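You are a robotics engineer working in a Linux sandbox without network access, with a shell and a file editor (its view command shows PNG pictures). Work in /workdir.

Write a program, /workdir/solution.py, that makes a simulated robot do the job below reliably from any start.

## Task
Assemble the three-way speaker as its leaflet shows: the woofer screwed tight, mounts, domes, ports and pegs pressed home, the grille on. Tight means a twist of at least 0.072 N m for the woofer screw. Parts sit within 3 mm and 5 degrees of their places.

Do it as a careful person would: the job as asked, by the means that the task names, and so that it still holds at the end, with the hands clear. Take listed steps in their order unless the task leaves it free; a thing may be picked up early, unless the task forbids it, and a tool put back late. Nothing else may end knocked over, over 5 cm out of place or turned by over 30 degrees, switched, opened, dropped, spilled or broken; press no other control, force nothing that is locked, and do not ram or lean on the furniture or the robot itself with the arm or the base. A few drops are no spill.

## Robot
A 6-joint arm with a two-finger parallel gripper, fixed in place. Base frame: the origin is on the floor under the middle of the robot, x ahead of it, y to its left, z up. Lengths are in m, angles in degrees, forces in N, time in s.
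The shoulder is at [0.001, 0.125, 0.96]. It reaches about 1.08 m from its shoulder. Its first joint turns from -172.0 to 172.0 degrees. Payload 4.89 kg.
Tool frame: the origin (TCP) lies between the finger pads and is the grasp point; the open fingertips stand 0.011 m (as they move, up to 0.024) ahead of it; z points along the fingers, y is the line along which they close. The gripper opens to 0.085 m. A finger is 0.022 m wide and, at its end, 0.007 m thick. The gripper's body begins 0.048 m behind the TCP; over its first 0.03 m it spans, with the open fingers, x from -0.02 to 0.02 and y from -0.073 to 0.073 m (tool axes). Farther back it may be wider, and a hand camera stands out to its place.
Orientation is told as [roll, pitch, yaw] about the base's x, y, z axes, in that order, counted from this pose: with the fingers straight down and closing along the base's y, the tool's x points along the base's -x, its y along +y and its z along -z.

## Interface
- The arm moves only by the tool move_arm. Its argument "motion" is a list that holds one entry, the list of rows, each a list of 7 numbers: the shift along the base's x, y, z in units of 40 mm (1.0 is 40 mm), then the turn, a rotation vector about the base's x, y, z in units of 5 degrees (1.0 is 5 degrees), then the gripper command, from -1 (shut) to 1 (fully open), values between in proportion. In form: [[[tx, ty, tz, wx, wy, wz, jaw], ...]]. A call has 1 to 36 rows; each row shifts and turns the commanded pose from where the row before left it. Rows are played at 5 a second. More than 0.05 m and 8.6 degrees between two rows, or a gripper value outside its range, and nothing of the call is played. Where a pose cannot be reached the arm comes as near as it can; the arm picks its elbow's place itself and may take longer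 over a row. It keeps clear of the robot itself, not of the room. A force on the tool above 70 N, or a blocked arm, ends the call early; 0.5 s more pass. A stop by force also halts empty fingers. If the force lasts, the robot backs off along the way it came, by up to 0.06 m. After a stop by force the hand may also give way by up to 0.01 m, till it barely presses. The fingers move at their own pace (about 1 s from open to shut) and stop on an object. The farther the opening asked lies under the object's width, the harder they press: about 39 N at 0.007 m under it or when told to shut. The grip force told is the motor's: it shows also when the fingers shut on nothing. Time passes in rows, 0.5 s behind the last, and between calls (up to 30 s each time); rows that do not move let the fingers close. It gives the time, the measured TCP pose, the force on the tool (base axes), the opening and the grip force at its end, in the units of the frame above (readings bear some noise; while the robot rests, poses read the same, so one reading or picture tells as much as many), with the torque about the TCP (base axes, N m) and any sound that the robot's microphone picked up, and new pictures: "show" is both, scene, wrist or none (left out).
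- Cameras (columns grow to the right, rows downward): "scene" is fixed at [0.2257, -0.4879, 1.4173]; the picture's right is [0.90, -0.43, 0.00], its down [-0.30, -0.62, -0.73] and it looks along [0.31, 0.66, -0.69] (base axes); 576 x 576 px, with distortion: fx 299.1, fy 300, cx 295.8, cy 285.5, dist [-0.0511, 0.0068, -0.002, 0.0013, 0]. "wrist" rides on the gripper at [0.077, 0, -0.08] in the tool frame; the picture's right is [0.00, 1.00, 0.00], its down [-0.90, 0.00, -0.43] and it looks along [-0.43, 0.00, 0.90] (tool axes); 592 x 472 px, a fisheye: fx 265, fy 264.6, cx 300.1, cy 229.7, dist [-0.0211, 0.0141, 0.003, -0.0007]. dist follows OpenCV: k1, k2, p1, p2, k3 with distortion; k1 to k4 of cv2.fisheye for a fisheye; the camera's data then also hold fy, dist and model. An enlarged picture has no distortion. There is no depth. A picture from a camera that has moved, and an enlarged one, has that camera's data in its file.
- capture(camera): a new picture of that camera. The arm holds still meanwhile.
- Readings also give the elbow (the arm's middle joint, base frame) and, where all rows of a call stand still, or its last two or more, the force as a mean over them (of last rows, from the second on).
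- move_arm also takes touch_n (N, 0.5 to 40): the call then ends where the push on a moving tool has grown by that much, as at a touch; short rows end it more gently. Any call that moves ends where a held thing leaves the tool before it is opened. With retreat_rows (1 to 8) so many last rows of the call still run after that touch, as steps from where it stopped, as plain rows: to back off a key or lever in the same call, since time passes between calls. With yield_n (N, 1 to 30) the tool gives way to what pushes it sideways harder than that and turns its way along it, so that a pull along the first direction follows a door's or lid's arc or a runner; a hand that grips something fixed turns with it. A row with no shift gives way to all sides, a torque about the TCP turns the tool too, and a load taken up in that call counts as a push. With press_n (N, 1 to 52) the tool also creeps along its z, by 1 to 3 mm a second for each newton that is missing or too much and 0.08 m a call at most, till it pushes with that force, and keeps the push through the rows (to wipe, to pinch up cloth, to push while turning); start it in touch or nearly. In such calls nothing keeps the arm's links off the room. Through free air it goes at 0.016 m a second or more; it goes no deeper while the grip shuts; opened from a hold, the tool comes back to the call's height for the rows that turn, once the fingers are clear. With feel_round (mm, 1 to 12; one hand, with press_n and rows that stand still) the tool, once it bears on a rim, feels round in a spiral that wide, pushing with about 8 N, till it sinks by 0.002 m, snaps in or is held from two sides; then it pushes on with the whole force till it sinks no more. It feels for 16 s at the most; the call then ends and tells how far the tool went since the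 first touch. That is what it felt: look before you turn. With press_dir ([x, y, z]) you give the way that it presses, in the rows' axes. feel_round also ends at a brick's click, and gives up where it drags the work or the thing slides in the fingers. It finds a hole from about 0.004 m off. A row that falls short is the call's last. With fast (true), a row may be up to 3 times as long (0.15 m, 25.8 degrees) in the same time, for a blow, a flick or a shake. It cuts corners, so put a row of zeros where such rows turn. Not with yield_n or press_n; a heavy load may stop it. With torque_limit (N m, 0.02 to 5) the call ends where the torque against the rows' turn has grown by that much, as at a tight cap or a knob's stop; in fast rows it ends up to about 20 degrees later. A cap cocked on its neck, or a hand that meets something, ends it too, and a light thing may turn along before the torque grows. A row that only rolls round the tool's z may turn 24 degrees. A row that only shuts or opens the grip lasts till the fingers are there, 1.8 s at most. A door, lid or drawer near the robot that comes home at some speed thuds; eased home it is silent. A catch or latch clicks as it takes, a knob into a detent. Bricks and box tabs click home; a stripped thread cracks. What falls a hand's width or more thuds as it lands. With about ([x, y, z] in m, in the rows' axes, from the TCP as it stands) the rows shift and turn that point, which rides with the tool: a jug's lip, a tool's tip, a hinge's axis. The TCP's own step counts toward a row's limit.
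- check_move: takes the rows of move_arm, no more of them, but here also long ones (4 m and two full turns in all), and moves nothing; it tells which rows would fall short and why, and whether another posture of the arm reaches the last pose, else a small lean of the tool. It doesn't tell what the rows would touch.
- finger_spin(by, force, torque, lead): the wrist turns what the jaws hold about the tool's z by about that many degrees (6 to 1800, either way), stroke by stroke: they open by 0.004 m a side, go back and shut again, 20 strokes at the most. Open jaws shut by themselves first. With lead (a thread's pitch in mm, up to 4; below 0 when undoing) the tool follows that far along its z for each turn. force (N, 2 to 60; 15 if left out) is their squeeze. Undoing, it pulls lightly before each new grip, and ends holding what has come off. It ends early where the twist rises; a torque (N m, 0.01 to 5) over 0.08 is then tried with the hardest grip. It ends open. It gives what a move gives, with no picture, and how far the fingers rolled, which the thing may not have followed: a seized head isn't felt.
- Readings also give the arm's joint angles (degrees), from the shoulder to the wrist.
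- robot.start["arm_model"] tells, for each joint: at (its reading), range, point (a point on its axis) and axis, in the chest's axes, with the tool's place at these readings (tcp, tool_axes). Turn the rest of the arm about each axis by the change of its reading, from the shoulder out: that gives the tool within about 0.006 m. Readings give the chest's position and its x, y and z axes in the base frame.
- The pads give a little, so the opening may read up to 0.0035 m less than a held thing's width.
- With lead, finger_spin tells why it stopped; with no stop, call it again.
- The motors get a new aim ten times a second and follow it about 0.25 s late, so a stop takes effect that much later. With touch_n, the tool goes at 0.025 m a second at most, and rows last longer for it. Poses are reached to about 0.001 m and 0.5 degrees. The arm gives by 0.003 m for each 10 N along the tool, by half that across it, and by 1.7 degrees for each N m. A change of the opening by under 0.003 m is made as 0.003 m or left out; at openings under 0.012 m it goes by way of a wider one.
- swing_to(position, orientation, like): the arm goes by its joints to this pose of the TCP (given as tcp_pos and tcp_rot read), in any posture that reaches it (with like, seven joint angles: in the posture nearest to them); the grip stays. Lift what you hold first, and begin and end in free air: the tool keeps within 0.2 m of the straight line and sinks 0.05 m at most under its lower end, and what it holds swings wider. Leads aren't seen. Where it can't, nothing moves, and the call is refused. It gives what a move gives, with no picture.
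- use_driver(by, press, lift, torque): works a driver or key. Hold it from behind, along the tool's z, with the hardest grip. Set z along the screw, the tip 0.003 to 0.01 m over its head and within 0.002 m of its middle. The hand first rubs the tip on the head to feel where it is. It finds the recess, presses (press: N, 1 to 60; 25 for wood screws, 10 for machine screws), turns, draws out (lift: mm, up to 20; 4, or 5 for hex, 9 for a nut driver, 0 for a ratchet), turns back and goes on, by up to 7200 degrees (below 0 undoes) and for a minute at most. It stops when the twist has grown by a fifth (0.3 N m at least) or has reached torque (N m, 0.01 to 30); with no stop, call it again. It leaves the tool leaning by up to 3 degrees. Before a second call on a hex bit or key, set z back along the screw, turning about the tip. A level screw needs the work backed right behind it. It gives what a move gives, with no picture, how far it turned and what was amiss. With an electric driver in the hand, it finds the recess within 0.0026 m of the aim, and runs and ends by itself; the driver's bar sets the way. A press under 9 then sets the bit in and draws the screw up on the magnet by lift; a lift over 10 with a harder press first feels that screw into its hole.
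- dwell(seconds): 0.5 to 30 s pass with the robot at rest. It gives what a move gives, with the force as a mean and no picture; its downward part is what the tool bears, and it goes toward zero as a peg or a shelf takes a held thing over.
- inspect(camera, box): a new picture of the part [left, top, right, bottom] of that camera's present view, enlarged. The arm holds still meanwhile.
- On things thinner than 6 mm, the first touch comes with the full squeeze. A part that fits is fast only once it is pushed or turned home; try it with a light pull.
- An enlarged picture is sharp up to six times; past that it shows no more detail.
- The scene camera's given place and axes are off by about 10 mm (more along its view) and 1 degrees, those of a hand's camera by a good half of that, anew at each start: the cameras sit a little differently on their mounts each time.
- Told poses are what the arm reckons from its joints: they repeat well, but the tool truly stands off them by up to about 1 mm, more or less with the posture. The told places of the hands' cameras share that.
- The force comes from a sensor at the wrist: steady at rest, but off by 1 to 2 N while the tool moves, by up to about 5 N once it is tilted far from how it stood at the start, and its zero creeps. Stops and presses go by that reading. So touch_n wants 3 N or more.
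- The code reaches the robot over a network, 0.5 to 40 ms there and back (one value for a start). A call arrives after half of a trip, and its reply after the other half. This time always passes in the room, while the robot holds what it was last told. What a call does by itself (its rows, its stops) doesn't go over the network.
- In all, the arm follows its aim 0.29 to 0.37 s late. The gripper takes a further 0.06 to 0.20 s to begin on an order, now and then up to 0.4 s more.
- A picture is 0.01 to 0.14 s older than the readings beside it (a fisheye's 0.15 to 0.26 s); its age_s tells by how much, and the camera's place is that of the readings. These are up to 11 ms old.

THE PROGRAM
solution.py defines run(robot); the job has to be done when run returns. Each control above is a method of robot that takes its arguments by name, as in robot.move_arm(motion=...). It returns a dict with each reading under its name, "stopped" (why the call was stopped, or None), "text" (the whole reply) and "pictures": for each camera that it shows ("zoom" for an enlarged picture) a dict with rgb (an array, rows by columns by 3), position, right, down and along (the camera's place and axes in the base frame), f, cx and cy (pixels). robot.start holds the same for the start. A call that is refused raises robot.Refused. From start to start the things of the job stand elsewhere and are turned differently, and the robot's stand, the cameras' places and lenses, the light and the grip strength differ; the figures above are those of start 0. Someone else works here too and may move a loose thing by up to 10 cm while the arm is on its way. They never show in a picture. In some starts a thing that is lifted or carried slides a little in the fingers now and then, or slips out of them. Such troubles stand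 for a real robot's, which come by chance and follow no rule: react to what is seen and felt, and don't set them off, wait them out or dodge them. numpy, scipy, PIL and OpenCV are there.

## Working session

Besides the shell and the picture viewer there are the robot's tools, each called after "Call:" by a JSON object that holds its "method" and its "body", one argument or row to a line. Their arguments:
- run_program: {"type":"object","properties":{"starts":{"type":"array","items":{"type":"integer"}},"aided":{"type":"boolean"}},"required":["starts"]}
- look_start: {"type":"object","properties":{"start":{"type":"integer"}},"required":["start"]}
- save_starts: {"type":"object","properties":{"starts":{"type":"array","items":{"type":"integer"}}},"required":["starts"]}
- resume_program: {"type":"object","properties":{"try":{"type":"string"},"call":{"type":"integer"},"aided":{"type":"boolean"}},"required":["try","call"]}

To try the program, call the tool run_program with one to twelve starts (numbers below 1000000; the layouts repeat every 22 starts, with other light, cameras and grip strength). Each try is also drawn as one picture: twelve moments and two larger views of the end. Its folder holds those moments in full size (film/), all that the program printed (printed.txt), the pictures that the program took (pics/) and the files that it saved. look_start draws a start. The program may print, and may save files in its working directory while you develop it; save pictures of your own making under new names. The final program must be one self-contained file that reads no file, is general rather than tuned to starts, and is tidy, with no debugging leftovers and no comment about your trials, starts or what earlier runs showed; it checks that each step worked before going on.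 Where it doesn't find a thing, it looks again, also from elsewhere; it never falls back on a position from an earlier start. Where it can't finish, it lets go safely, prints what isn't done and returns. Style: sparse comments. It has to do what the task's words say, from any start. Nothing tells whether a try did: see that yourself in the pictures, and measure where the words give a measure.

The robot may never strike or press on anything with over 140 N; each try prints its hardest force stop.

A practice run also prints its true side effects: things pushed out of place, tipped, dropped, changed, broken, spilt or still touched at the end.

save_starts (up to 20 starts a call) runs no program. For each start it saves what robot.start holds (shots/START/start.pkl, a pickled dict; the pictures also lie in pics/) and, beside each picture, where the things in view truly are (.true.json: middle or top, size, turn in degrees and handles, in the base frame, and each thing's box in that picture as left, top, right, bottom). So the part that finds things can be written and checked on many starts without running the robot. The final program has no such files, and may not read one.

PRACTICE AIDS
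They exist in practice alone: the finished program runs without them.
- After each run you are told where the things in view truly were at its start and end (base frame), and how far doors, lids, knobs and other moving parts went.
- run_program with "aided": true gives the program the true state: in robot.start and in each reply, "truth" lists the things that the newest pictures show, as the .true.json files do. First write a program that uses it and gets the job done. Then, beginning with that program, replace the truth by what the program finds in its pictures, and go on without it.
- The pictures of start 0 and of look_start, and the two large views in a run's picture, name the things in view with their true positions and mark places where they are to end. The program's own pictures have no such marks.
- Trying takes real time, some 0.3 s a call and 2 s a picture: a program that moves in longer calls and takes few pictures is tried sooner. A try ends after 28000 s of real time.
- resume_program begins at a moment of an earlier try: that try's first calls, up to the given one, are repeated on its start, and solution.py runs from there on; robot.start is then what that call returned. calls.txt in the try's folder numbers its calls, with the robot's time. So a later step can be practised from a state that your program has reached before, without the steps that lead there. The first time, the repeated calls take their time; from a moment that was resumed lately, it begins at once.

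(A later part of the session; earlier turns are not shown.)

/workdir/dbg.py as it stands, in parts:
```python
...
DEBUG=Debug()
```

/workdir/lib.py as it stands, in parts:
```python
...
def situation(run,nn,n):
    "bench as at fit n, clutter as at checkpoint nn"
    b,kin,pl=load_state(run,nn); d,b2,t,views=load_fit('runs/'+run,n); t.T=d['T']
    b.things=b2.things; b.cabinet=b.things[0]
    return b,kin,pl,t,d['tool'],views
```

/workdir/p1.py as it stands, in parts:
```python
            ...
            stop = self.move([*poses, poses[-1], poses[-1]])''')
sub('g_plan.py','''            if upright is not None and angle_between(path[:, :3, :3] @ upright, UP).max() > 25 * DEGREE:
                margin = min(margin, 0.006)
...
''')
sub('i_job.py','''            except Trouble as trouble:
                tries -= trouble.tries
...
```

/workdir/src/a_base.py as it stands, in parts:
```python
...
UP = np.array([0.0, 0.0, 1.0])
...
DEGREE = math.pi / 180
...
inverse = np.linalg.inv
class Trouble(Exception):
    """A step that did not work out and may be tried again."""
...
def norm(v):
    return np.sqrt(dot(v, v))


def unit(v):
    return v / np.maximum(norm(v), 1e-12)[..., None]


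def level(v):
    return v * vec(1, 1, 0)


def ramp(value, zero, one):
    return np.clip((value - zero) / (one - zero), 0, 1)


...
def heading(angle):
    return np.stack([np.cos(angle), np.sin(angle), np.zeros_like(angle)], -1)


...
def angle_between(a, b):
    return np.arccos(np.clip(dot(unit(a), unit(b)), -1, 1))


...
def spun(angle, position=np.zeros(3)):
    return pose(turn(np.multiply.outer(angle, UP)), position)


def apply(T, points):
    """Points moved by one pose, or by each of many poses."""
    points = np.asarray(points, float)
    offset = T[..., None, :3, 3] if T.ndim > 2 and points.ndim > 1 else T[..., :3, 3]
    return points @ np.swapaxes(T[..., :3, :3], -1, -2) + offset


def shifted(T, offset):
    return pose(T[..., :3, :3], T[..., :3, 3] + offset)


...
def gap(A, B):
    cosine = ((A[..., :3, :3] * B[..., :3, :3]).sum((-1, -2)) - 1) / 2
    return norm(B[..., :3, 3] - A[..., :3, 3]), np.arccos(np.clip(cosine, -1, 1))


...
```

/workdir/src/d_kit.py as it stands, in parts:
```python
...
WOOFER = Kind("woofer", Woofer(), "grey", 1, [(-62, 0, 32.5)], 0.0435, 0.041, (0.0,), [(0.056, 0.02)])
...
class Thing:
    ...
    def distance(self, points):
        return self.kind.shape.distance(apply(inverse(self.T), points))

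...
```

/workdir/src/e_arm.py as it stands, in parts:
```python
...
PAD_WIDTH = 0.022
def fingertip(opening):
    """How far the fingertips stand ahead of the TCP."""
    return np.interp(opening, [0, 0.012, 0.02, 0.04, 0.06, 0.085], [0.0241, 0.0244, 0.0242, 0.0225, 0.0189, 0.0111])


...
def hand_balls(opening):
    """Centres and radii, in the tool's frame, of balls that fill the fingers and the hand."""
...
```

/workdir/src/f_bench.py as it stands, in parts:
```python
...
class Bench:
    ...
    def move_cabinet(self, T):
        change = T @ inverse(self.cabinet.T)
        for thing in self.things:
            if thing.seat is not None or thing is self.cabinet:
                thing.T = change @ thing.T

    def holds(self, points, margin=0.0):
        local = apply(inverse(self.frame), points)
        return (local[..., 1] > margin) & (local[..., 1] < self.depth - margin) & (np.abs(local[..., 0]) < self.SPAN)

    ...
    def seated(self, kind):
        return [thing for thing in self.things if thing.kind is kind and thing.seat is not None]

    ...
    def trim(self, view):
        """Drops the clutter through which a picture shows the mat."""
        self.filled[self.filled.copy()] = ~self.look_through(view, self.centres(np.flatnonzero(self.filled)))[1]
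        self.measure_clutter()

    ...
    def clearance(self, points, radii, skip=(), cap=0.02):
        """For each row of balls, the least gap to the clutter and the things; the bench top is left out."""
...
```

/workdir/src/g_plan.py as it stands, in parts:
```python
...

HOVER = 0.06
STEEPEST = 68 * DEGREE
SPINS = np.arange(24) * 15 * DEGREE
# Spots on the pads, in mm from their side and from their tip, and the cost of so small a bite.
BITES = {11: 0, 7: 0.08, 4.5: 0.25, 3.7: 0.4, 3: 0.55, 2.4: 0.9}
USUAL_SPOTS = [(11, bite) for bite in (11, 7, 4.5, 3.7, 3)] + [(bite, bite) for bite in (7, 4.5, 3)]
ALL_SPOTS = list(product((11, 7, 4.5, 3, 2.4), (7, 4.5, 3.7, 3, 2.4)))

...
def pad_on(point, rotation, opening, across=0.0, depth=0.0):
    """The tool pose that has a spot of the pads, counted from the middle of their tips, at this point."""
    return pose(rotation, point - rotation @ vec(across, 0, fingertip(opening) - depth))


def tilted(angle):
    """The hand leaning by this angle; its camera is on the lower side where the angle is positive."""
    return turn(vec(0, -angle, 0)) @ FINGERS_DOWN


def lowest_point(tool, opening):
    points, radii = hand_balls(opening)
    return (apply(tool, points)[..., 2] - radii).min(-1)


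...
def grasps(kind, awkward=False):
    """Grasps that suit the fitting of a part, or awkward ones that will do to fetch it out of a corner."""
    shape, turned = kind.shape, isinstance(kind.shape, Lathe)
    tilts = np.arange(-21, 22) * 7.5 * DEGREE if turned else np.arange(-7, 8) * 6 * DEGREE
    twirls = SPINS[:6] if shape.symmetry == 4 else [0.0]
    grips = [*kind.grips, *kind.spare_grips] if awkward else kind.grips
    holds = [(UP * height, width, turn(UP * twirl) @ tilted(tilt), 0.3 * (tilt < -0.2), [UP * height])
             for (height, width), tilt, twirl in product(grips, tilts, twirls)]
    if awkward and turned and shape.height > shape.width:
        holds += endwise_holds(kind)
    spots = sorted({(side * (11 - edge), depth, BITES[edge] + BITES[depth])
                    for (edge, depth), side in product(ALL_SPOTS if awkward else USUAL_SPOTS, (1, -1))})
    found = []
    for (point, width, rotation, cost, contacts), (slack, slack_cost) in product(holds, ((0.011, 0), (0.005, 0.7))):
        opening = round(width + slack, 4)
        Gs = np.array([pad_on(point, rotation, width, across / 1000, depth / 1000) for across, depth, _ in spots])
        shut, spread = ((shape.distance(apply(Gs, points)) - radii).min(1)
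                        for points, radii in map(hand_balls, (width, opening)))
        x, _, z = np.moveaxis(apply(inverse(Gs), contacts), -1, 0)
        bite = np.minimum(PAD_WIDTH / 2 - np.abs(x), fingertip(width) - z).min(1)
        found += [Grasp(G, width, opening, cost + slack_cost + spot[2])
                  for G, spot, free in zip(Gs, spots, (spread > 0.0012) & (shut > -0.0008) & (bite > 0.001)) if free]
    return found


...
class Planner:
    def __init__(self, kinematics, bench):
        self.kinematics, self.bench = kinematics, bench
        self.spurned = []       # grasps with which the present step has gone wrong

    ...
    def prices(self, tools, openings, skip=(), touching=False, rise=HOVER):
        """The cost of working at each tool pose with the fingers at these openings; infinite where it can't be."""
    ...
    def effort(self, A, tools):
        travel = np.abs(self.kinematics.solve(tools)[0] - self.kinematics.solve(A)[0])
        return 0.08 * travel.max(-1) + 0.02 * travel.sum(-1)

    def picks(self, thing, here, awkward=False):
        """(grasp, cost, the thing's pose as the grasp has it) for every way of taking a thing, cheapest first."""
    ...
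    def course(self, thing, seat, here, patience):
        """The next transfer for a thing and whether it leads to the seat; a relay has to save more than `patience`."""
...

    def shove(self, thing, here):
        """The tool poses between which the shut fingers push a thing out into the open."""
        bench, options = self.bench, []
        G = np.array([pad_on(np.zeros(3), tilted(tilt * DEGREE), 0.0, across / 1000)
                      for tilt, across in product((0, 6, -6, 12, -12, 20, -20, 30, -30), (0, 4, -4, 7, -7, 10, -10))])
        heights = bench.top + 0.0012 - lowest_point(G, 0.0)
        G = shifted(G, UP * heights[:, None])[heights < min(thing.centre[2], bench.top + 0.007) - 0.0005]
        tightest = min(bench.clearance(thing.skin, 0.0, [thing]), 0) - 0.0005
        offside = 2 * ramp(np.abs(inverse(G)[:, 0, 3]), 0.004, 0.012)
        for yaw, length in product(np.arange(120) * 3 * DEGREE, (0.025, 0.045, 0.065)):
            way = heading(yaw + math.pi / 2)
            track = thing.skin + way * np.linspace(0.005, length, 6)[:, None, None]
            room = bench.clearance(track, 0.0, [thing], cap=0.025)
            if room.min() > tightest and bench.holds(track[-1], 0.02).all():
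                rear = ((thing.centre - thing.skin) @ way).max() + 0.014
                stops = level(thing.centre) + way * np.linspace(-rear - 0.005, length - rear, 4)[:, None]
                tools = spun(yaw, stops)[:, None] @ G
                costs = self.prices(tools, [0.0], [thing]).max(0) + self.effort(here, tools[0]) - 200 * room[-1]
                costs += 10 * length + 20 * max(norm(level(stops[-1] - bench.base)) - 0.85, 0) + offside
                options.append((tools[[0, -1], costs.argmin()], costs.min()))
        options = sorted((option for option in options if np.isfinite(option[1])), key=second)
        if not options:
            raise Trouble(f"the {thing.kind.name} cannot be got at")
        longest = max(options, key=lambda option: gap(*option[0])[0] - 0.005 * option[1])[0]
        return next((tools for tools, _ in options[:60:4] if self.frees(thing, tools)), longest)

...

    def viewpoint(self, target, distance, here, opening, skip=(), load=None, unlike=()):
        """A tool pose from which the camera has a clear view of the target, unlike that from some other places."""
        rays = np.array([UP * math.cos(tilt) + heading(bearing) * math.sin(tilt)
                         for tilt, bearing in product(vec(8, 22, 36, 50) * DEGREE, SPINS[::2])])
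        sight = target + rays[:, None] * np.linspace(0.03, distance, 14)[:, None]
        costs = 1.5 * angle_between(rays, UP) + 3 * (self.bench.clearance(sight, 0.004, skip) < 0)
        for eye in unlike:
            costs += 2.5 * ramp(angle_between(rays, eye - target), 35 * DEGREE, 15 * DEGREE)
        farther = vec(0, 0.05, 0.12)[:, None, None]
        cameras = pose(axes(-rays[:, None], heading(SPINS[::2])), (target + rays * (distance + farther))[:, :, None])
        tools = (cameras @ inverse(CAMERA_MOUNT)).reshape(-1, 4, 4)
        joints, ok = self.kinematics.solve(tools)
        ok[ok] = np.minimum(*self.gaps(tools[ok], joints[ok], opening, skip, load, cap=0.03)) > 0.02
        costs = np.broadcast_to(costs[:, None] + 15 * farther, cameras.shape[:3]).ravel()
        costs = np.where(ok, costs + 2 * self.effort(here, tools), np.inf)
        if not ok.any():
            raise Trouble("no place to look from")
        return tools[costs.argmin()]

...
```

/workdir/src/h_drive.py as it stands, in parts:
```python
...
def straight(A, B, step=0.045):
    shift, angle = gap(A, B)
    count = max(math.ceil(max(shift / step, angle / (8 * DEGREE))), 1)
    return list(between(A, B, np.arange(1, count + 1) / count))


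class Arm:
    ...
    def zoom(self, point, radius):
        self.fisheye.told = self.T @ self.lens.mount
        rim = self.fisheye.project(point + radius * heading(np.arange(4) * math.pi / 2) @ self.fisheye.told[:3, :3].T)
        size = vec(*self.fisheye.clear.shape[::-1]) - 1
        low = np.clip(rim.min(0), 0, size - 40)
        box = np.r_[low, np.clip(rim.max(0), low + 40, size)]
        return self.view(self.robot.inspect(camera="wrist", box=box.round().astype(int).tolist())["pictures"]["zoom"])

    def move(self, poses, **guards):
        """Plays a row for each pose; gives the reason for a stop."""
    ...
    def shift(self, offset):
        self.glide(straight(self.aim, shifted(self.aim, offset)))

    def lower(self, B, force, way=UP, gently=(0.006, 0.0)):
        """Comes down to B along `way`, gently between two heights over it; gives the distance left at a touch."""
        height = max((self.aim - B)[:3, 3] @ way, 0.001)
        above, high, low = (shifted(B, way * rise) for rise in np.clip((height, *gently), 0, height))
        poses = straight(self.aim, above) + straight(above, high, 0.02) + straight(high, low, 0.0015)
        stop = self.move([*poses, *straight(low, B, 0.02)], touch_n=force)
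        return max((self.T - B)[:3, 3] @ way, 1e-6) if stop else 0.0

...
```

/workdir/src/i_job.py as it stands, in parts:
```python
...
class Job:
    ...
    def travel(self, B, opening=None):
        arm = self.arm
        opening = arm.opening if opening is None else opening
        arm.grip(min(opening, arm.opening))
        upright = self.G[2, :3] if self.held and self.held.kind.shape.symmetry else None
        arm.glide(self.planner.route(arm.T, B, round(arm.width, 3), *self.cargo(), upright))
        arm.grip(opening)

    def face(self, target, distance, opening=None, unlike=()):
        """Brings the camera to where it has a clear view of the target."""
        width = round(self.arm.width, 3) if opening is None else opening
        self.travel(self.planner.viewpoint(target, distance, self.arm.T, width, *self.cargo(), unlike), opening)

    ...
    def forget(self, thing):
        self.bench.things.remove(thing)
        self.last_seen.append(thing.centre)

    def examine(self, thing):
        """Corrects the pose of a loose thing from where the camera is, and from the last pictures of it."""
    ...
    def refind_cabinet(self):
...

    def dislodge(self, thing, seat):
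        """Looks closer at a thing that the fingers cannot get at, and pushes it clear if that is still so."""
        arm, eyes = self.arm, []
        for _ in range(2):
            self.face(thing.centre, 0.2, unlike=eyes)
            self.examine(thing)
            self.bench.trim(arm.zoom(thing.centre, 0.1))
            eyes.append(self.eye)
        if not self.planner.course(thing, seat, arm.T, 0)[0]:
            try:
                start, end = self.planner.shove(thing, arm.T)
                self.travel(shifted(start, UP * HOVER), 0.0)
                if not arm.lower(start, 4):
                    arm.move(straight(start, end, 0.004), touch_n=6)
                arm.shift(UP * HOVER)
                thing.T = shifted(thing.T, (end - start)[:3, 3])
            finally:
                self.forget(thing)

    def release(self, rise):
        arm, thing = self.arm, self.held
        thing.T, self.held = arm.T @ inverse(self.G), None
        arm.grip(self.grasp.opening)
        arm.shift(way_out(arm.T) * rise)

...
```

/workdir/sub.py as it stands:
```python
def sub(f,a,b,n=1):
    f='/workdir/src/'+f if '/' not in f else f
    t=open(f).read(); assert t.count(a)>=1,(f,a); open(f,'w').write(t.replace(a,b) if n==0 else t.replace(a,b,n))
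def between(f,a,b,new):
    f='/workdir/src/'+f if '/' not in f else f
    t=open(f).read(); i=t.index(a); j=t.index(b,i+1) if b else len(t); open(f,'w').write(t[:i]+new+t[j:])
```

View /workdir/v/a.png

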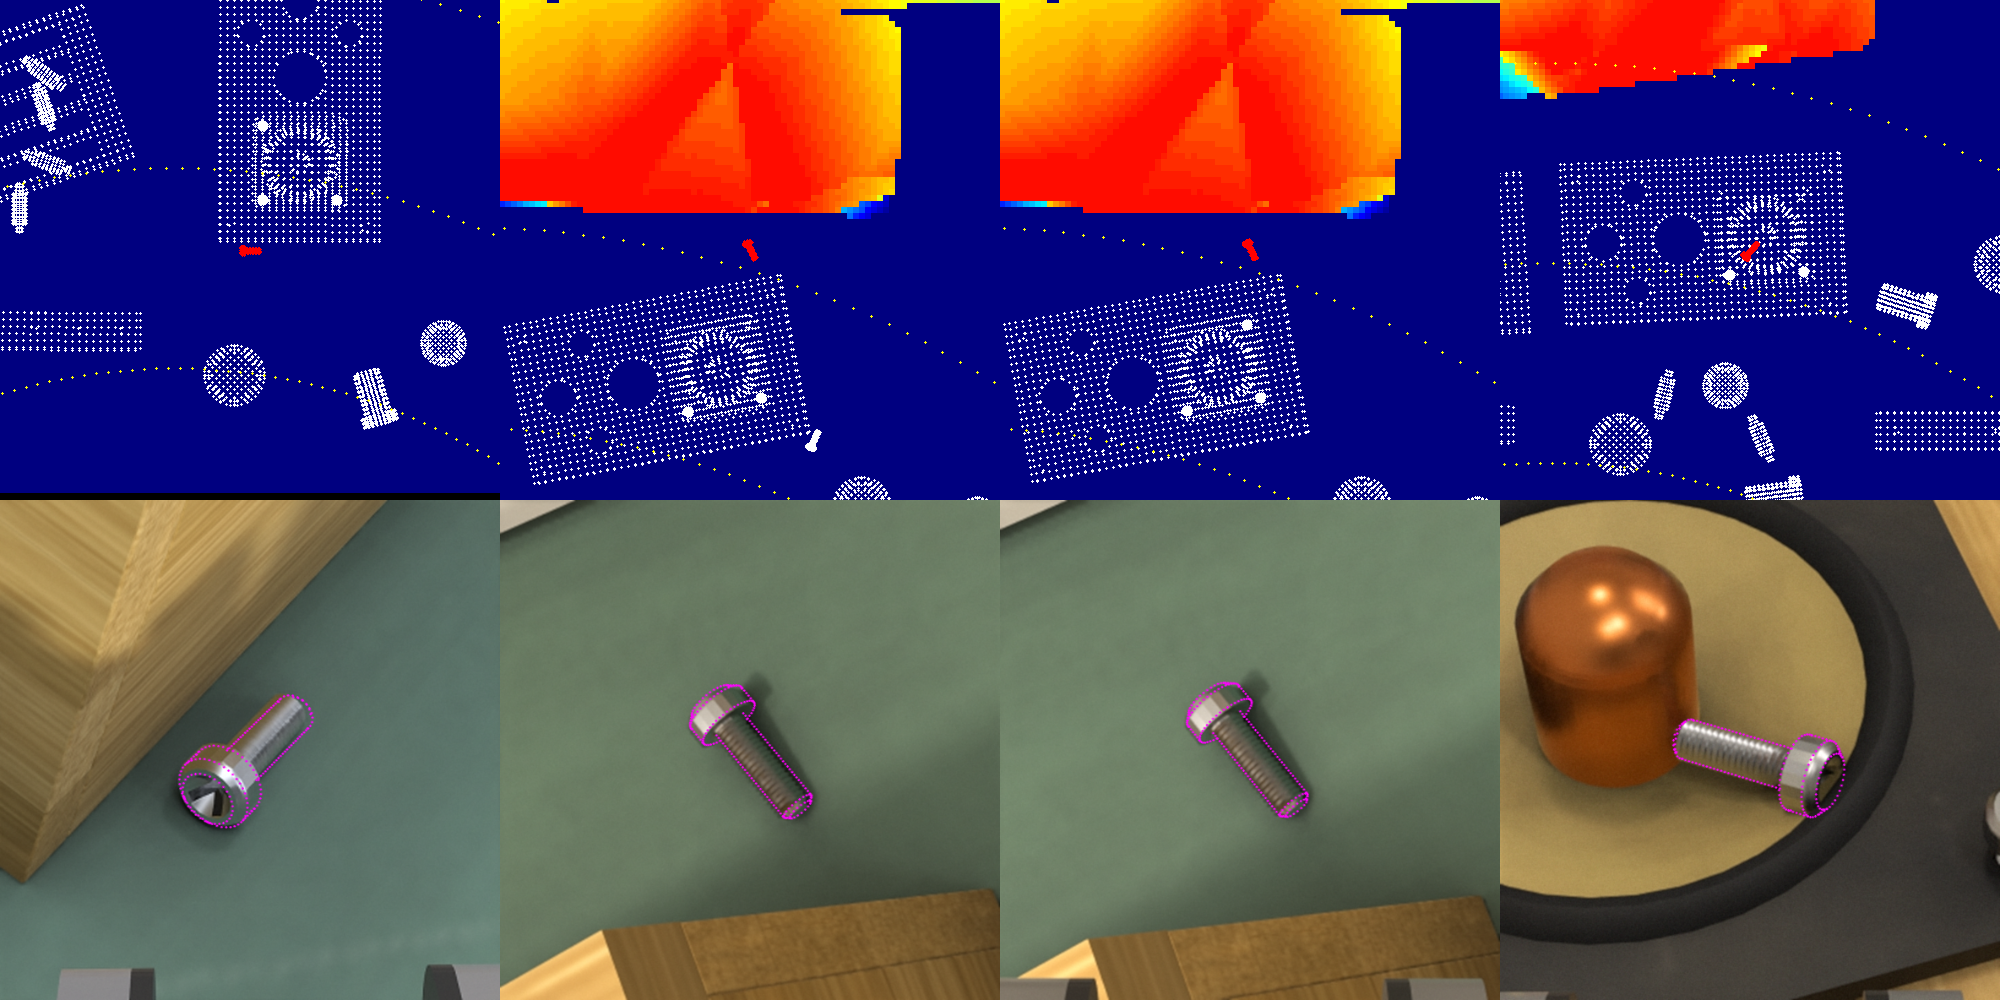

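```bash
cd /workdir && ls runs/046_start119/film | head -20; ls runs/046_start119/pics/*.png | sed -n 44,70p | xargs -n1 basename | tr '\n' ' '; grep -n "capture\|inspect" runs/046_start119/calls.txt | sed -n 36,60p | tr '\n' ';'; grep -n "cand" runs/046_start119/log.txt | sed -n '/woofer/p' | sed -n 1,40p | cut -c1-100
```

```text
00_0s.png
01_29s.png
02_55s.png
03_104s.png
04_131s.png
05_190s.png
06_243s.png
07_315s.png
08_412s.png
09_499s.png
10_617s.png
11_749s.png
089_zoom.png 090_wrist.png 092_zoom.png 095_zoom.png 097_zoom.png 100_zoom.png 102_zoom.png 104_zoom.png 107_zoom.png 109_zoom.png 111_zoom.png 114_zoom.png 115_wrist.png 117_zoom.png 118_wrist.png 120_zoom.png 121_wrist.png 123_zoom.png 124_wrist.png 127_zoom.png 128_wrist.png 130_zoom.png 131_wrist.png 133_zoom.png 134_wrist.png 137_zoom.png 138_wrist.png 53:53 57.0 s inspect;55:55 59.5 s capture;56:56 59.5 s inspect;59:59 94.4 s capture;60:60 94.4 s inspect;65:65 105.0 s inspect;75:75 125.3 s inspect;76:76 125.3 s capture;78:78 127.5 s inspect;80:80 130.8 s inspect;82:82 134.7 s inspect;84:84 143.0 s inspect;86:86 146.1 s inspect;88:88 148.9 s inspect;90:90 159.5 s inspect;92:92 162.4 s inspect;94:94 166.4 s inspect;96:96 177.9 s inspect;97:97 177.9 s capture;99:99 180.8 s inspect;100:100 180.9 s capture;102:102 183.5 s inspect;103:103 183.5 s capture;105:105 186.9 s inspect;106:106 187.0 s capture;16:  59.5   118    cand woofer [1028.  300.  754.] 0.76 0.93 1 0.48
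17:  59.5   118    cand woofer [ 62. 681. 754.] 0.55 0.07 0.44 0.65
18:  59.5   119    cand woofer [ 96. 647. 754.] 0.55 0.08 0.44 0.65
19:  59.5   119    cand woofer [795. 761. 754.] 0.43 0.18 0.41 0.69
20:  59.5   119    cand woofer [1338.  112.  754.] 0.42 0.09 0.49 0.58
21:  59.5   119    cand woofer [1225.  332.  754.] 0.41 0.1 0.77 0.26
22:  59.5   119    cand woofer [434. 921. 754.] 0.41 0.14 0.74 0.28
93: 125.3   269    cand woofer [783. 646. 754.] 0.34 0.31 0.31 0.56
97: 177.9   353    cand woofer [1245.  327.  754.] 0.34 0.13 0.79 0.42
98: 177.9   354    cand woofer [784. 656. 754.] 0.33 0.26 0.31 0.64
99: 177.9   354    cand woofer [710. 824. 754.] 0.33 0.12 0.25 0.67
100: 177.9   354    cand woofer [1015.  467.  754.] 0.32 0.34 0.58 0.75
101: 180.8   359    cand woofer [877. 571. 754.] 0.33 0.34 0.28 0.99
102: 180.8   359    cand woofer [1146.  525.  754.] 0.31 0.21 0.3 0.79
103: 180.8   359    cand woofer [788. 642. 754.] 0.31 0.33 0.28 0.55
104: 183.4   363    cand woofer [881. 577. 754.] 0.37 0.31 0.28 0.98
105: 183.4   363    cand woofer [ 363. 1064.  754.] 0.33 0.06 0.19 0.99
106: 183.4   363    cand woofer [997. 484. 754.] 0.31 0.23 0.33 0.51
107: 186.9   368    cand woofer [1303.  327.  754.] 0.35 0.24 0.47 0.71
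108: 186.9   369    cand woofer [1302.   93.  754.] 0.31 0.36 0.59 0.71
109: 192.5   380    cand woofer [566. 189. 754.] 0.4 0.05 0.38 0.77
110: 192.5   380    cand woofer [623. 177. 754.] 0.31 0.11 0.52 0.37
111: 201.5   395    cand woofer [688. 111. 754.] 0.4 0.15 0.42 0.38
112: 201.5   395    cand woofer [1314.   34.  754.] 0.36 0.22 0.57 0.76
113: 201.5   395    cand woofer [1447.   63.  754.] 0.34 0.04 0.13 0.92
114: 208.2   402    cand woofer [457. 964. 754.] 0.31 0.29 0.56 0.87
115: 208.2   402    cand woofer [ 507. 1014.  754.] 0.3 0.27 0.53 0.87
116: 215.0   412    cand woofer [425. 972. 754.] 0.33 0.33 0.77 0.97
117: 215.0   412    cand woofer [162. 912. 754.] 0.32 0.22 0.25 0.84
118: 221.9   422    cand woofer [1222.  334.  754.] 0.46 0.2 0.79 0.3
119: 221.9   422    cand woofer [304. 471. 754.] 0.35 0.04 0.85 0.55
120: 221.9   422    cand woofer [871. 568. 754.] 0.33 0.25 0.29 0.97
129: 365.5   661    cand woofer [873. 565. 754.] 0.32 0.36 0.3 0.97
130: 368.7   665    cand woofer [952. 461. 754.] 0.3 0.28 0.22 0.42
131: 373.3   674    cand woofer [876. 576. 754.] 0.34 0.19 0.28 0.98
132: 373.3   674    cand woofer [1142.  496.  754.] 0.3 0.39 0.25 0.52
133: 376.1   677    cand woofer [1311.   90.  754.] 0.38 0.37 0.7 0.75
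134: 379.8   682    cand woofer [685.  60. 754.] 0.52 0.18 0.5 0.84
135: 379.8   682    cand woofer [448. 949. 754.] 0.37 0.38 0.75 0.84
136: 393.2   699    cand woofer [781. -42. 754.] 0.55 0.01 0.25 0.95
```

View /workdir/runs/046_start119/film.png

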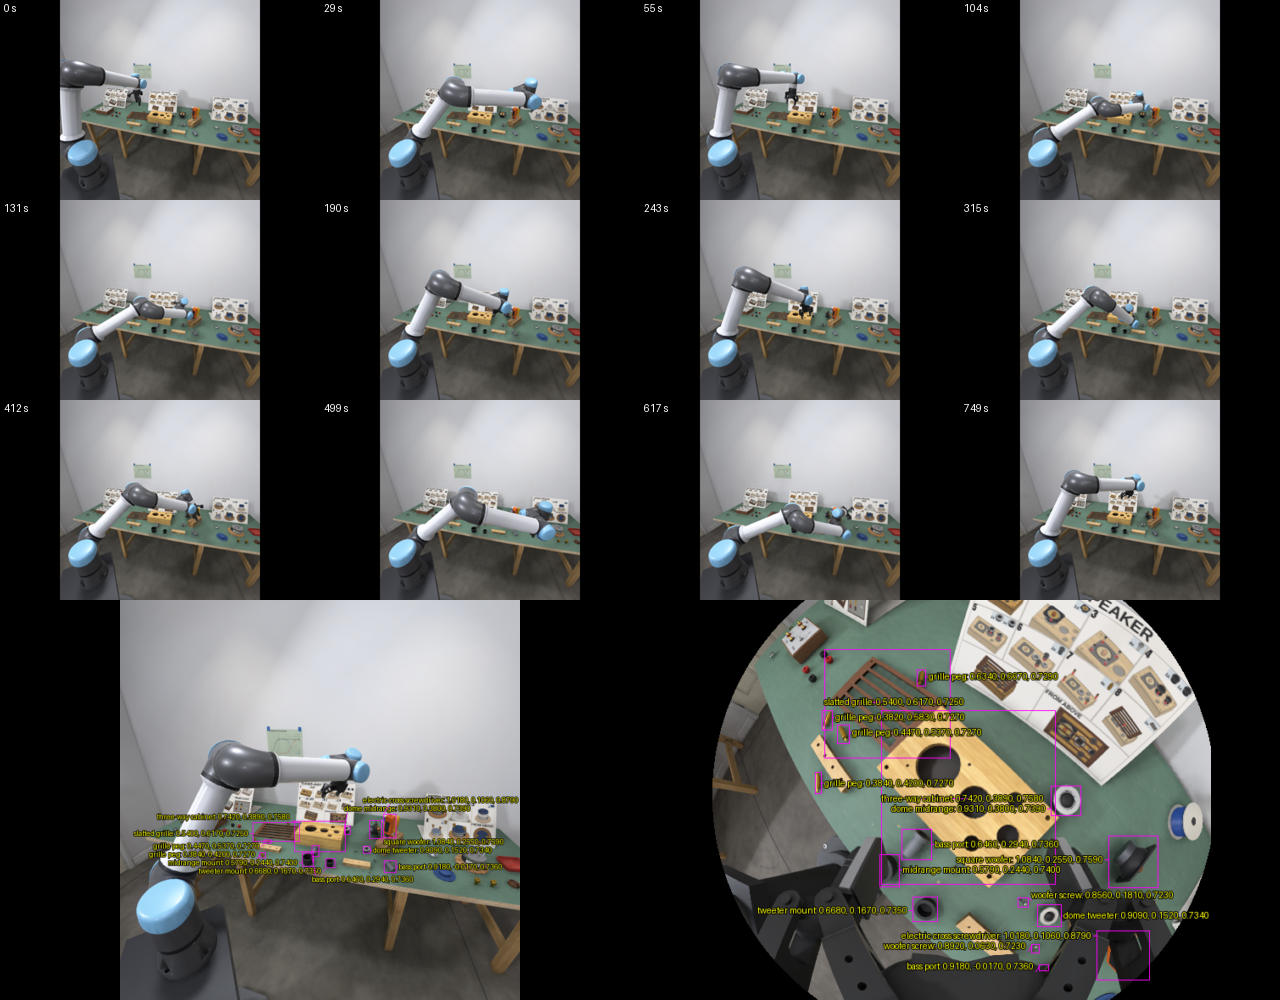

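```bash
cd /workdir && export OMP_NUM_THREADS=1 OPENBLAS_NUM_THREADS=1 && grep -n "class Woofer" -A32 src/b_shapes.py; cat > t87.py <<'E'
from lib import *
for run,nn,n in (('046_start111',17,28),('046_start111',17,13),('046_start111',17,32),('046_start111',17,51)):
    b,kin,pl,t,A,views=situation(run,nn,n)
    w=b.seated(WOOFER)[0]; W=inverse(w.T); T0=w.T
    print(n,apply(W,t.centre),(W@t.T)[:3,2],'clear',b.clearance(t.skin,0.0,[t]))
    for sink in (0,.0005,.001,.0015,.002):
        w.T=shifted(T0,-UP*sink)
        P=pl.picks(t,A,True); print('  ',sink,len(P),[(round(c,2),g.width,g.opening,round(g.cost,2),round(math.degrees(angle_between((T@g.G)[:3,2],-UP)))) for g,c,T in P[:3]])
E
python3 t87.py
```

```text
149:class Woofer(Shape):
150-    middle, radius, width, height, symmetry = UP * 0.035, 0.065, 0.093, 0.066, 4
151-    SEAT, FACE = 0.0435, 0.0475
152-    HOLES = np.array([(0.037 * sx, 0.037 * sy, 0.0475) for sx, sy in CORNERS])
153-
154-    def __init__(self):
155-        self.body = Lathe((0, 0), (30, 0), (30, 20), (37, 43.5), (30, 43.5), (10, 38), (10, 57), (8.7, 61.5), (5, 65),
156-                          (0, 66))
157-        self.frame = Board((94, 94, 4), [(37 * sx, 37 * sy, 2.75) for sx, sy in CORNERS] + [(0, 0, 30.2)], rounding=11)
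158-
159-    def distance(self, points):
160-        return np.minimum(self.frame.distance(points - UP * self.SEAT), self.body.distance(points))
161-
162-    def outline(self, eye):
163-        points, tangents = self.frame.outline(eye - UP * self.SEAT)
164-        keep = self.unhidden(points + UP * self.SEAT, eye) & ((points[:, 2] > 0) | (norm(points) > 0.04))
165-        return points[keep] + UP * self.SEAT, tangents[keep]
166-
167-
168-class Group(Shape):
169-    """Shapes that move as one, each with its pose in the frame of the first."""
170-
171-    def __init__(self, members):
172-        self.members, self.middle, self.radius = members, members[0][0].middle, members[0][0].radius
173-
174-    def outline(self, eye):
175-        outlines = [(shape.outline(apply(inverse(T), eye)), T) for shape, T in self.members]
176-        return joined((apply(T, points), tangents @ T[:3, :3].T) for (points, tangents), T in outlines)
28 [-0.0153 -0.0141  0.0468] [-0.6973 -0.6908  0.1915] clear -0.0007990077137947083
   0 0 []
   0.0005 0 []
   0.001 0 []
   0.0015 0 []
   0.002 4 [(np.float64(4.13), 0.009, 0.014, np.float64(1.68), 11), (np.float64(4.41), 0.009, 0.014, np.float64(1.98), 11), (np.float64(5.06), 0.009, 0.014, np.float64(2.5), 11)]
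13 [-0.0156 -0.0136  0.0474] [-0.6747 -0.7266  0.1299] clear -0.0005510332412086427
   0 0 []
   0.0005 0 []
   0.001 0 []
   0.0015 0 []
   0.002 24 [(np.float64(3.59), 0.009, 0.02, np.float64(0.9), 0), (np.float64(3.59), 0.009, 0.02, np.float64(1.2), 0), (np.float64(3.6), 0.009, 0.02, np.float64(0.9), 8)]
32 [-0.0166 -0.0134  0.0466] [-0.6178 -0.7437  0.2556] clear -0.001363149262033403
   0 0 []
   0.0005 0 []
   0.001 0 []
   0.0015 0 []
   0.002 28 [(np.float64(3.29), 0.009, 0.02, np.float64(0.9), 0), (np.float64(3.36), 0.009, 0.02, np.float64(0.98), 0), (np.float64(3.39), 0.009, 0.02, np.float64(0.98), 0)]
51 [-0.0162 -0.0127  0.0474] [-0.6753 -0.7261  0.1299] clear -0.00035405539652478765
   0 0 []
   0.0005 0 []
   0.001 0 []
   0.0015 0 []
   0.002 16 [(np.float64(3.59), 0.009, 0.02, np.float64(0.9), 0), (np.float64(3.59), 0.009, 0.02, np.float64(1.2), 0), (np.float64(3.66), 0.009, 0.02, np.float64(0.98), 0)]
```

```bash
cd /workdir && export OMP_NUM_THREADS=1 OPENBLAS_NUM_THREADS=1 && sed -n 30,135p src/a_base.py; grep -n "def skin" -B2 -A14 src/b_shapes.py
```

```text
# ---------------------------------------------------------------- geometry

def vec(*values):
    return np.array(values, float)


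def dot(a, b):
    return np.einsum("...i,...i->...", a, b)


def norm(v):
    return np.sqrt(dot(v, v))


def unit(v):
    return v / np.maximum(norm(v), 1e-12)[..., None]


def level(v):
    return v * vec(1, 1, 0)


def ramp(value, zero, one):
    return np.clip((value - zero) / (one - zero), 0, 1)


def turn(rotvec):
    return Rotation.from_rotvec(rotvec).as_matrix()


def rotvec_of(matrix):
    return Rotation.from_matrix(matrix).as_rotvec()


def heading(angle):
    return np.stack([np.cos(angle), np.sin(angle), np.zeros_like(angle)], -1)


def azimuth(v):
    return np.arctan2(v[..., 1], v[..., 0])


def wrap(angle, period=2 * math.pi):
    return (angle + period / 2) % period - period / 2


def angle_between(a, b):
    return np.arccos(np.clip(dot(unit(a), unit(b)), -1, 1))


def align(a, b):
    """The smallest rotation that takes direction a to direction b."""
    return turn(unit(np.cross(a, b)) * angle_between(a, b)[..., None])


def pose(rotation=np.eye(3), position=np.zeros(3)):
    T = np.zeros(np.broadcast_shapes(np.shape(rotation)[:-2], np.shape(position)[:-1]) + (4, 4))
    T[..., :3, :3], T[..., :3, 3], T[..., 3, 3] = rotation, position, 1
    return T


def spun(angle, position=np.zeros(3)):
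    return pose(turn(np.multiply.outer(angle, UP)), position)


def apply(T, points):
    """Points moved by one pose, or by each of many poses."""
    points = np.asarray(points, float)
    offset = T[..., None, :3, 3] if T.ndim > 2 and points.ndim > 1 else T[..., :3, 3]
    return points @ np.swapaxes(T[..., :3, :3], -1, -2) + offset


def shifted(T, offset):
    return pose(T[..., :3, :3], T[..., :3, 3] + offset)


def swivelled(T, rotation, pivot):
    return pose(rotation, pivot) @ shifted(T, -pivot)


def axes(z, x):
    """The rotation with this z axis and an x axis as near to the given one as can be."""
    z = unit(z)
    x = unit(x - z * dot(x, z)[..., None])
    return np.stack(np.broadcast_arrays(x, np.cross(z, x), z), -1)


def between(A, B, shares):
    rotation = turn(np.multiply.outer(shares, rotvec_of(B[:3, :3] @ A[:3, :3].T))) @ A[:3, :3]
    return pose(rotation, A[:3, 3] + np.multiply.outer(shares, B[:3, 3] - A[:3, 3]))


def gap(A, B):
    cosine = ((A[..., :3, :3] * B[..., :3, :3]).sum((-1, -2)) - 1) / 2
    return norm(B[..., :3, 3] - A[..., :3, 3]), np.arccos(np.clip(cosine, -1, 1))


def lookup(image, uv, border=0.0):
    """Bilinear samples of an image at pixel positions of any shape."""
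    flat = np.clip(uv.reshape(-1, 2), -9, 9999).astype(np.float32)
    count = len(flat)
    flat = np.concatenate([flat, np.zeros((256 - count % 256, 2), np.float32)]).reshape(-1, 256, 2)
    values = cv2.remap(image, flat, None, cv2.INTER_LINEAR, borderValue=(border,) * 4)
    return values.reshape(-1, *image.shape[2:])[:count].reshape(uv.shape[:-1] + image.shape[2:])
66-
67-    @cached_property
68:    def skin(self):
69-        """Points spread over the surface."""
70-        pitch = min(self.radius / 7, 0.007)
71-        span = np.arange(-self.radius, self.radius, pitch)
72-        points = self.middle + np.stack(np.meshgrid(span, span, span), -1).reshape(-1, 3)
73-        points = points[np.abs(self.distance(points) - 0.1 * pitch) < 0.6 * pitch]
74-        for _ in range(3):
75-            slope = np.stack([self.distance(points + e) - self.distance(points - e) for e in np.eye(3) * 3e-4], -1)
76-            points = points - unit(slope) * self.distance(points)[:, None]
77-        return points[np.abs(self.distance(points)) < 3e-4]
78-
79-
80-class Lathe(Shape):
81-    """A turned part, z up as it is fitted. The profile runs (radius, height) up the outside, down the inside."""
82-
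```

```bash
cd /workdir && export OMP_NUM_THREADS=1 OPENBLAS_NUM_THREADS=1 && python3 - <<'E'
from sub import *
between('g_plan.py','    def shove(','    def viewpoint(','''    def graspable(self, thing, here, cost):
        picks = self.picks(thing, here, awkward=True)
        return bool(picks) and picks[0][1] < cost

    def nudge(self, thing, here):
        """The tool poses between which the shut fingers slide the cabinet a little way off a thing, or None."""
        bench, cabinet, before = self.bench, self.bench.cabinet, self.bench.cabinet.T
        fitted = [other for other in bench.things if other.seat is not None or other is cabinet]
        G = np.array([pad_on(np.zeros(3), tilted(tilt * DEGREE), 0.0) for tilt in (0, 20, -20, 40, -40)])
        points, radii = hand_balls(0.0)
        for cost, way in product((2.2, 4), heading(SPINS[::6]) @ before[:3, :3].T):
            rear = cabinet.centre + way * (((cabinet.skin - cabinet.centre) @ way).min() - 0.028) + UP * 0.02
            starts = (spun(SPINS, rear)[:, None] @ G).reshape(-1, 4, 4)
            slacks = (cabinet.distance(apply(starts, points)) - radii).min(1)
            ends, costs = shifted(starts, np.outer(slacks + NUDGE, way)), self.prices(starts, [0.0])
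            track = cabinet.skin + way * np.linspace(0.012, NUDGE + 0.005, 3)[:, None, None]
            room = bench.clearance(track, 0.0, [*fitted, thing]).min()
            bench.move_cabinet(shifted(before, way * (NUDGE + 0.003)))
            costs += self.prices(ends, [0.0]) + self.effort(here, starts)
            helps = (room > 0.003 and norm(cabinet.centre - self.home) < NUDGE + 0.01 and np.isfinite(costs.min())
                     and self.graspable(thing, here, cost))
            bench.move_cabinet(before)
            if helps:
                return starts[costs.argmin()], ends[costs.argmin()]
        return None

    def shove(self, thing, here):
        """The tool poses between which the shut fingers push a thing out into the open."""
        bench, options, skin = self.bench, [], thing.skin[::5]
        G = np.array([pad_on(np.zeros(3), tilted(tilt * DEGREE), 0.0, across / 1000)
                      for tilt, across in product((0, 6, -6, 12, -12, 20, -20, 30, -30), (0, 4, -4, 7, -7, 10, -10))])
        G = shifted(G, np.outer(bench.top + 0.0012 - lowest_point(G, 0.0), UP))
        tightest = min(bench.clearance(skin, 0.0, [thing]), 0) - 0.0005
        for yaw, length in product(np.arange(120) * 3 * DEGREE, (0.025, 0.045, 0.065)):
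            way = heading(yaw + math.pi / 2)
            track = skin + way * np.linspace(0.005, length, 6)[:, None, None]
            room = bench.clearance(track, 0.0, [thing], cap=0.025)
            if room.min() > tightest and bench.holds(track[-1], 0.02).all():
                rear = ((thing.centre - skin) @ way).max() + 0.014
                stops = level(thing.centre) + way * np.linspace(-rear - 0.005, length - rear, 4)[:, None]
                tools = spun(yaw, stops)[:, None] @ G
                x, _, z = np.moveaxis(apply(inverse(tools[0]), skin), -1, 0)
                met = np.mean((np.abs(x) < PAD_WIDTH / 2) & (z < fingertip(0.0) - 0.0005), 1)
                costs = self.prices(tools, [0.0], [thing]).max(0) + self.effort(here, tools[0]) - 200 * room[-1]
                costs += 10 * length + 20 * max(norm(level(stops[-1] - bench.base)) - 0.85, 0)
                costs += np.where(met > 0.2, 2 * ramp(met, 0.7, 0.2), np.inf)
                options.append((tools[[0, -1], costs.argmin()], costs.min()))
        options = sorted((option for option in options if np.isfinite(option[1])), key=second)
        if not options:
            raise Trouble(f"the {thing.kind.name} cannot be got at")
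        for (start, end), _ in options[:60:4]:
            push = (end - start)[:3, 3]
            before, thing.T = thing.T, shifted(thing.T, push - 0.005 * unit(push))
            freed, thing.T = self.graspable(thing, end, 2.2), before
            if freed:
                return start, end
        return max(options, key=lambda option: gap(*option[0])[0] - 0.005 * option[1])[0]

''')
sub('g_plan.py','HOVER = 0.06\n','HOVER = 0.06\nNUDGE = 0.035\n')
sub('g_plan.py','''        self.kinematics, self.bench = kinematics, bench
''','''        self.kinematics, self.bench, self.home = kinematics, bench, bench.cabinet.centre
''')
sub('g_plan.py','2.4: 0.9}','2.4: 0.9, 1.2: 1.6, 0: 2.6}')
sub('g_plan.py','(7, 4.5, 3.7, 3, 2.4)))','(7, 4.5, 3.7, 3, 2.4))) + list(product((11, 7, 4.5, 3), (1.2, 0)))')
sub('g_plan.py','''fingertip(width) - z).min(1)''','''fingertip(width) + 0.0012 - z).min(1)''')
between('i_job.py','    def dislodge(','    def release(','''    def sweep(self, start, end, force):
        """Pushes with the shut fingers from one pose toward the other."""
        arm = self.arm
        self.travel(shifted(start, UP * HOVER), 0.0)
        if not arm.lower(start, 4):
            arm.move(straight(start, end, 0.004), touch_n=force)
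            arm.shift(0.003 * unit((start - end)[:3, 3]))
        arm.shift(UP * HOVER)

    def dislodge(self, thing, seat):
        """Looks closer at a thing that the fingers cannot get at, and makes room round it if that is still so."""
        arm, eyes = self.arm, []
        for _ in range(2):
            self.face(thing.centre, 0.2, unlike=eyes)
            self.examine(thing)
            self.bench.trim(arm.zoom(thing.centre, 0.1))
            eyes.append(self.eye)
        if self.planner.course(thing, seat, arm.T, 0)[0]:
            return
        tools = self.planner.nudge(thing, arm.T)
        DEBUG("nudge", tools and (tools[1] - tools[0])[:3, 3])
        if tools:
            self.sweep(*tools, 25)
            self.refind_cabinet()
            DEBUG("nudged", self.bench.cabinet.centre - self.planner.home)
            return
        try:
            start, end = self.planner.shove(thing, arm.T)
            self.sweep(start, end, 6)
            thing.T = shifted(thing.T, (end - start)[:3, 3])
        finally:
            self.forget(thing)

''')
E
cat > t88.py <<'E'
from lib import *
D=type('X',(),{'g':globals()})
for run,nn,n in (('046_start110',17,37),('046_start114',17,41),('046_start111',17,28),('046_start111',17,13),('046_start111',17,32),('044_start39',2,136)):
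    b,kin,pl,t,A,views=situation(run,nn,n); pl.home=b.cabinet.centre
    C=inverse(b.cabinet.T); t0=time.time()
    plan,direct=pl.course(t,np.array(t.kind.seats[3])/1000,A,.6)
    print(run,n,apply(C,t.centre),plan and DEBUG.plan.__func__(D,plan),round(time.time()-t0,1)); t0=time.time()
    r=pl.nudge(t,A); print('   nudge',r and (apply(C,r[0][:3,3]),apply(C,r[1][:3,3]),(C@r[0])[:3,2]),round(time.time()-t0,1)); t0=time.time()
    try: r=pl.shove(t,A); print('   shove',(apply(C,r[0][:3,3]),apply(C,r[1][:3,3]),(C@r[0])[:3,2]),round(time.time()-t0,1))
    except Trouble as e: print('  ',e)
E
python3 t88.py
```

```text
046_start110 37 [-0.1496  0.0491  0.0037] cost 4.08/5.36 grasp 2.55 w 21/32 lean 8>8 r 0.72>0.73 z 722.9 12.8
   nudge (array([-0.    ,  0.108 ,  0.0821]), array([-0.    ,  0.0606,  0.0821]), array([ 0.,  0., -1.])) 4.6
   shove (array([-0.1621,  0.0199,  0.0264]), array([-0.1619,  0.0899,  0.0264]), array([ 0.1045, -0.0002, -0.9945])) 7.2
046_start114 41 [-0.1158 -0.1097  0.004 ] None 1.2
   nudge None 10.4
   the screw cannot be got at
046_start111 28 [-0.047   0.0143  0.0791] cost 5.07/5.91 grasp 2.98 w 9/20 lean 11>8 r 0.85>0.74 z 722.5 19.0
   nudge None 51.7
   the screw cannot be got at
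046_start111 13 [-0.0467  0.0137  0.0797] cost 4.86/5.79 grasp 2.90 w 9/20 lean 0>0 r 0.85>0.74 z 722.5 20.8
   nudge None 59.4
   the screw cannot be got at
046_start111 32 [-0.0457  0.0136  0.0788] cost 4.56/5.60 grasp 2.60 w 9/20 lean 0>7 r 0.85>0.74 z 722.5 22.2
   nudge None 48.7
   the screw cannot be got at
044_start39 136 [ 0.0428 -0.0898  0.0073] None 6.4
   nudge (array([ 0.    , -0.108 ,  0.0821]), array([ 0.    , -0.0606,  0.0821]), array([ 0.,  0., -1.])) 7.3
   shove (array([ 0.0002, -0.1026,  0.0266]), array([ 0.0702, -0.1021,  0.0266]), array([-0.0007,  0.1045, -0.9945])) 10.4
```

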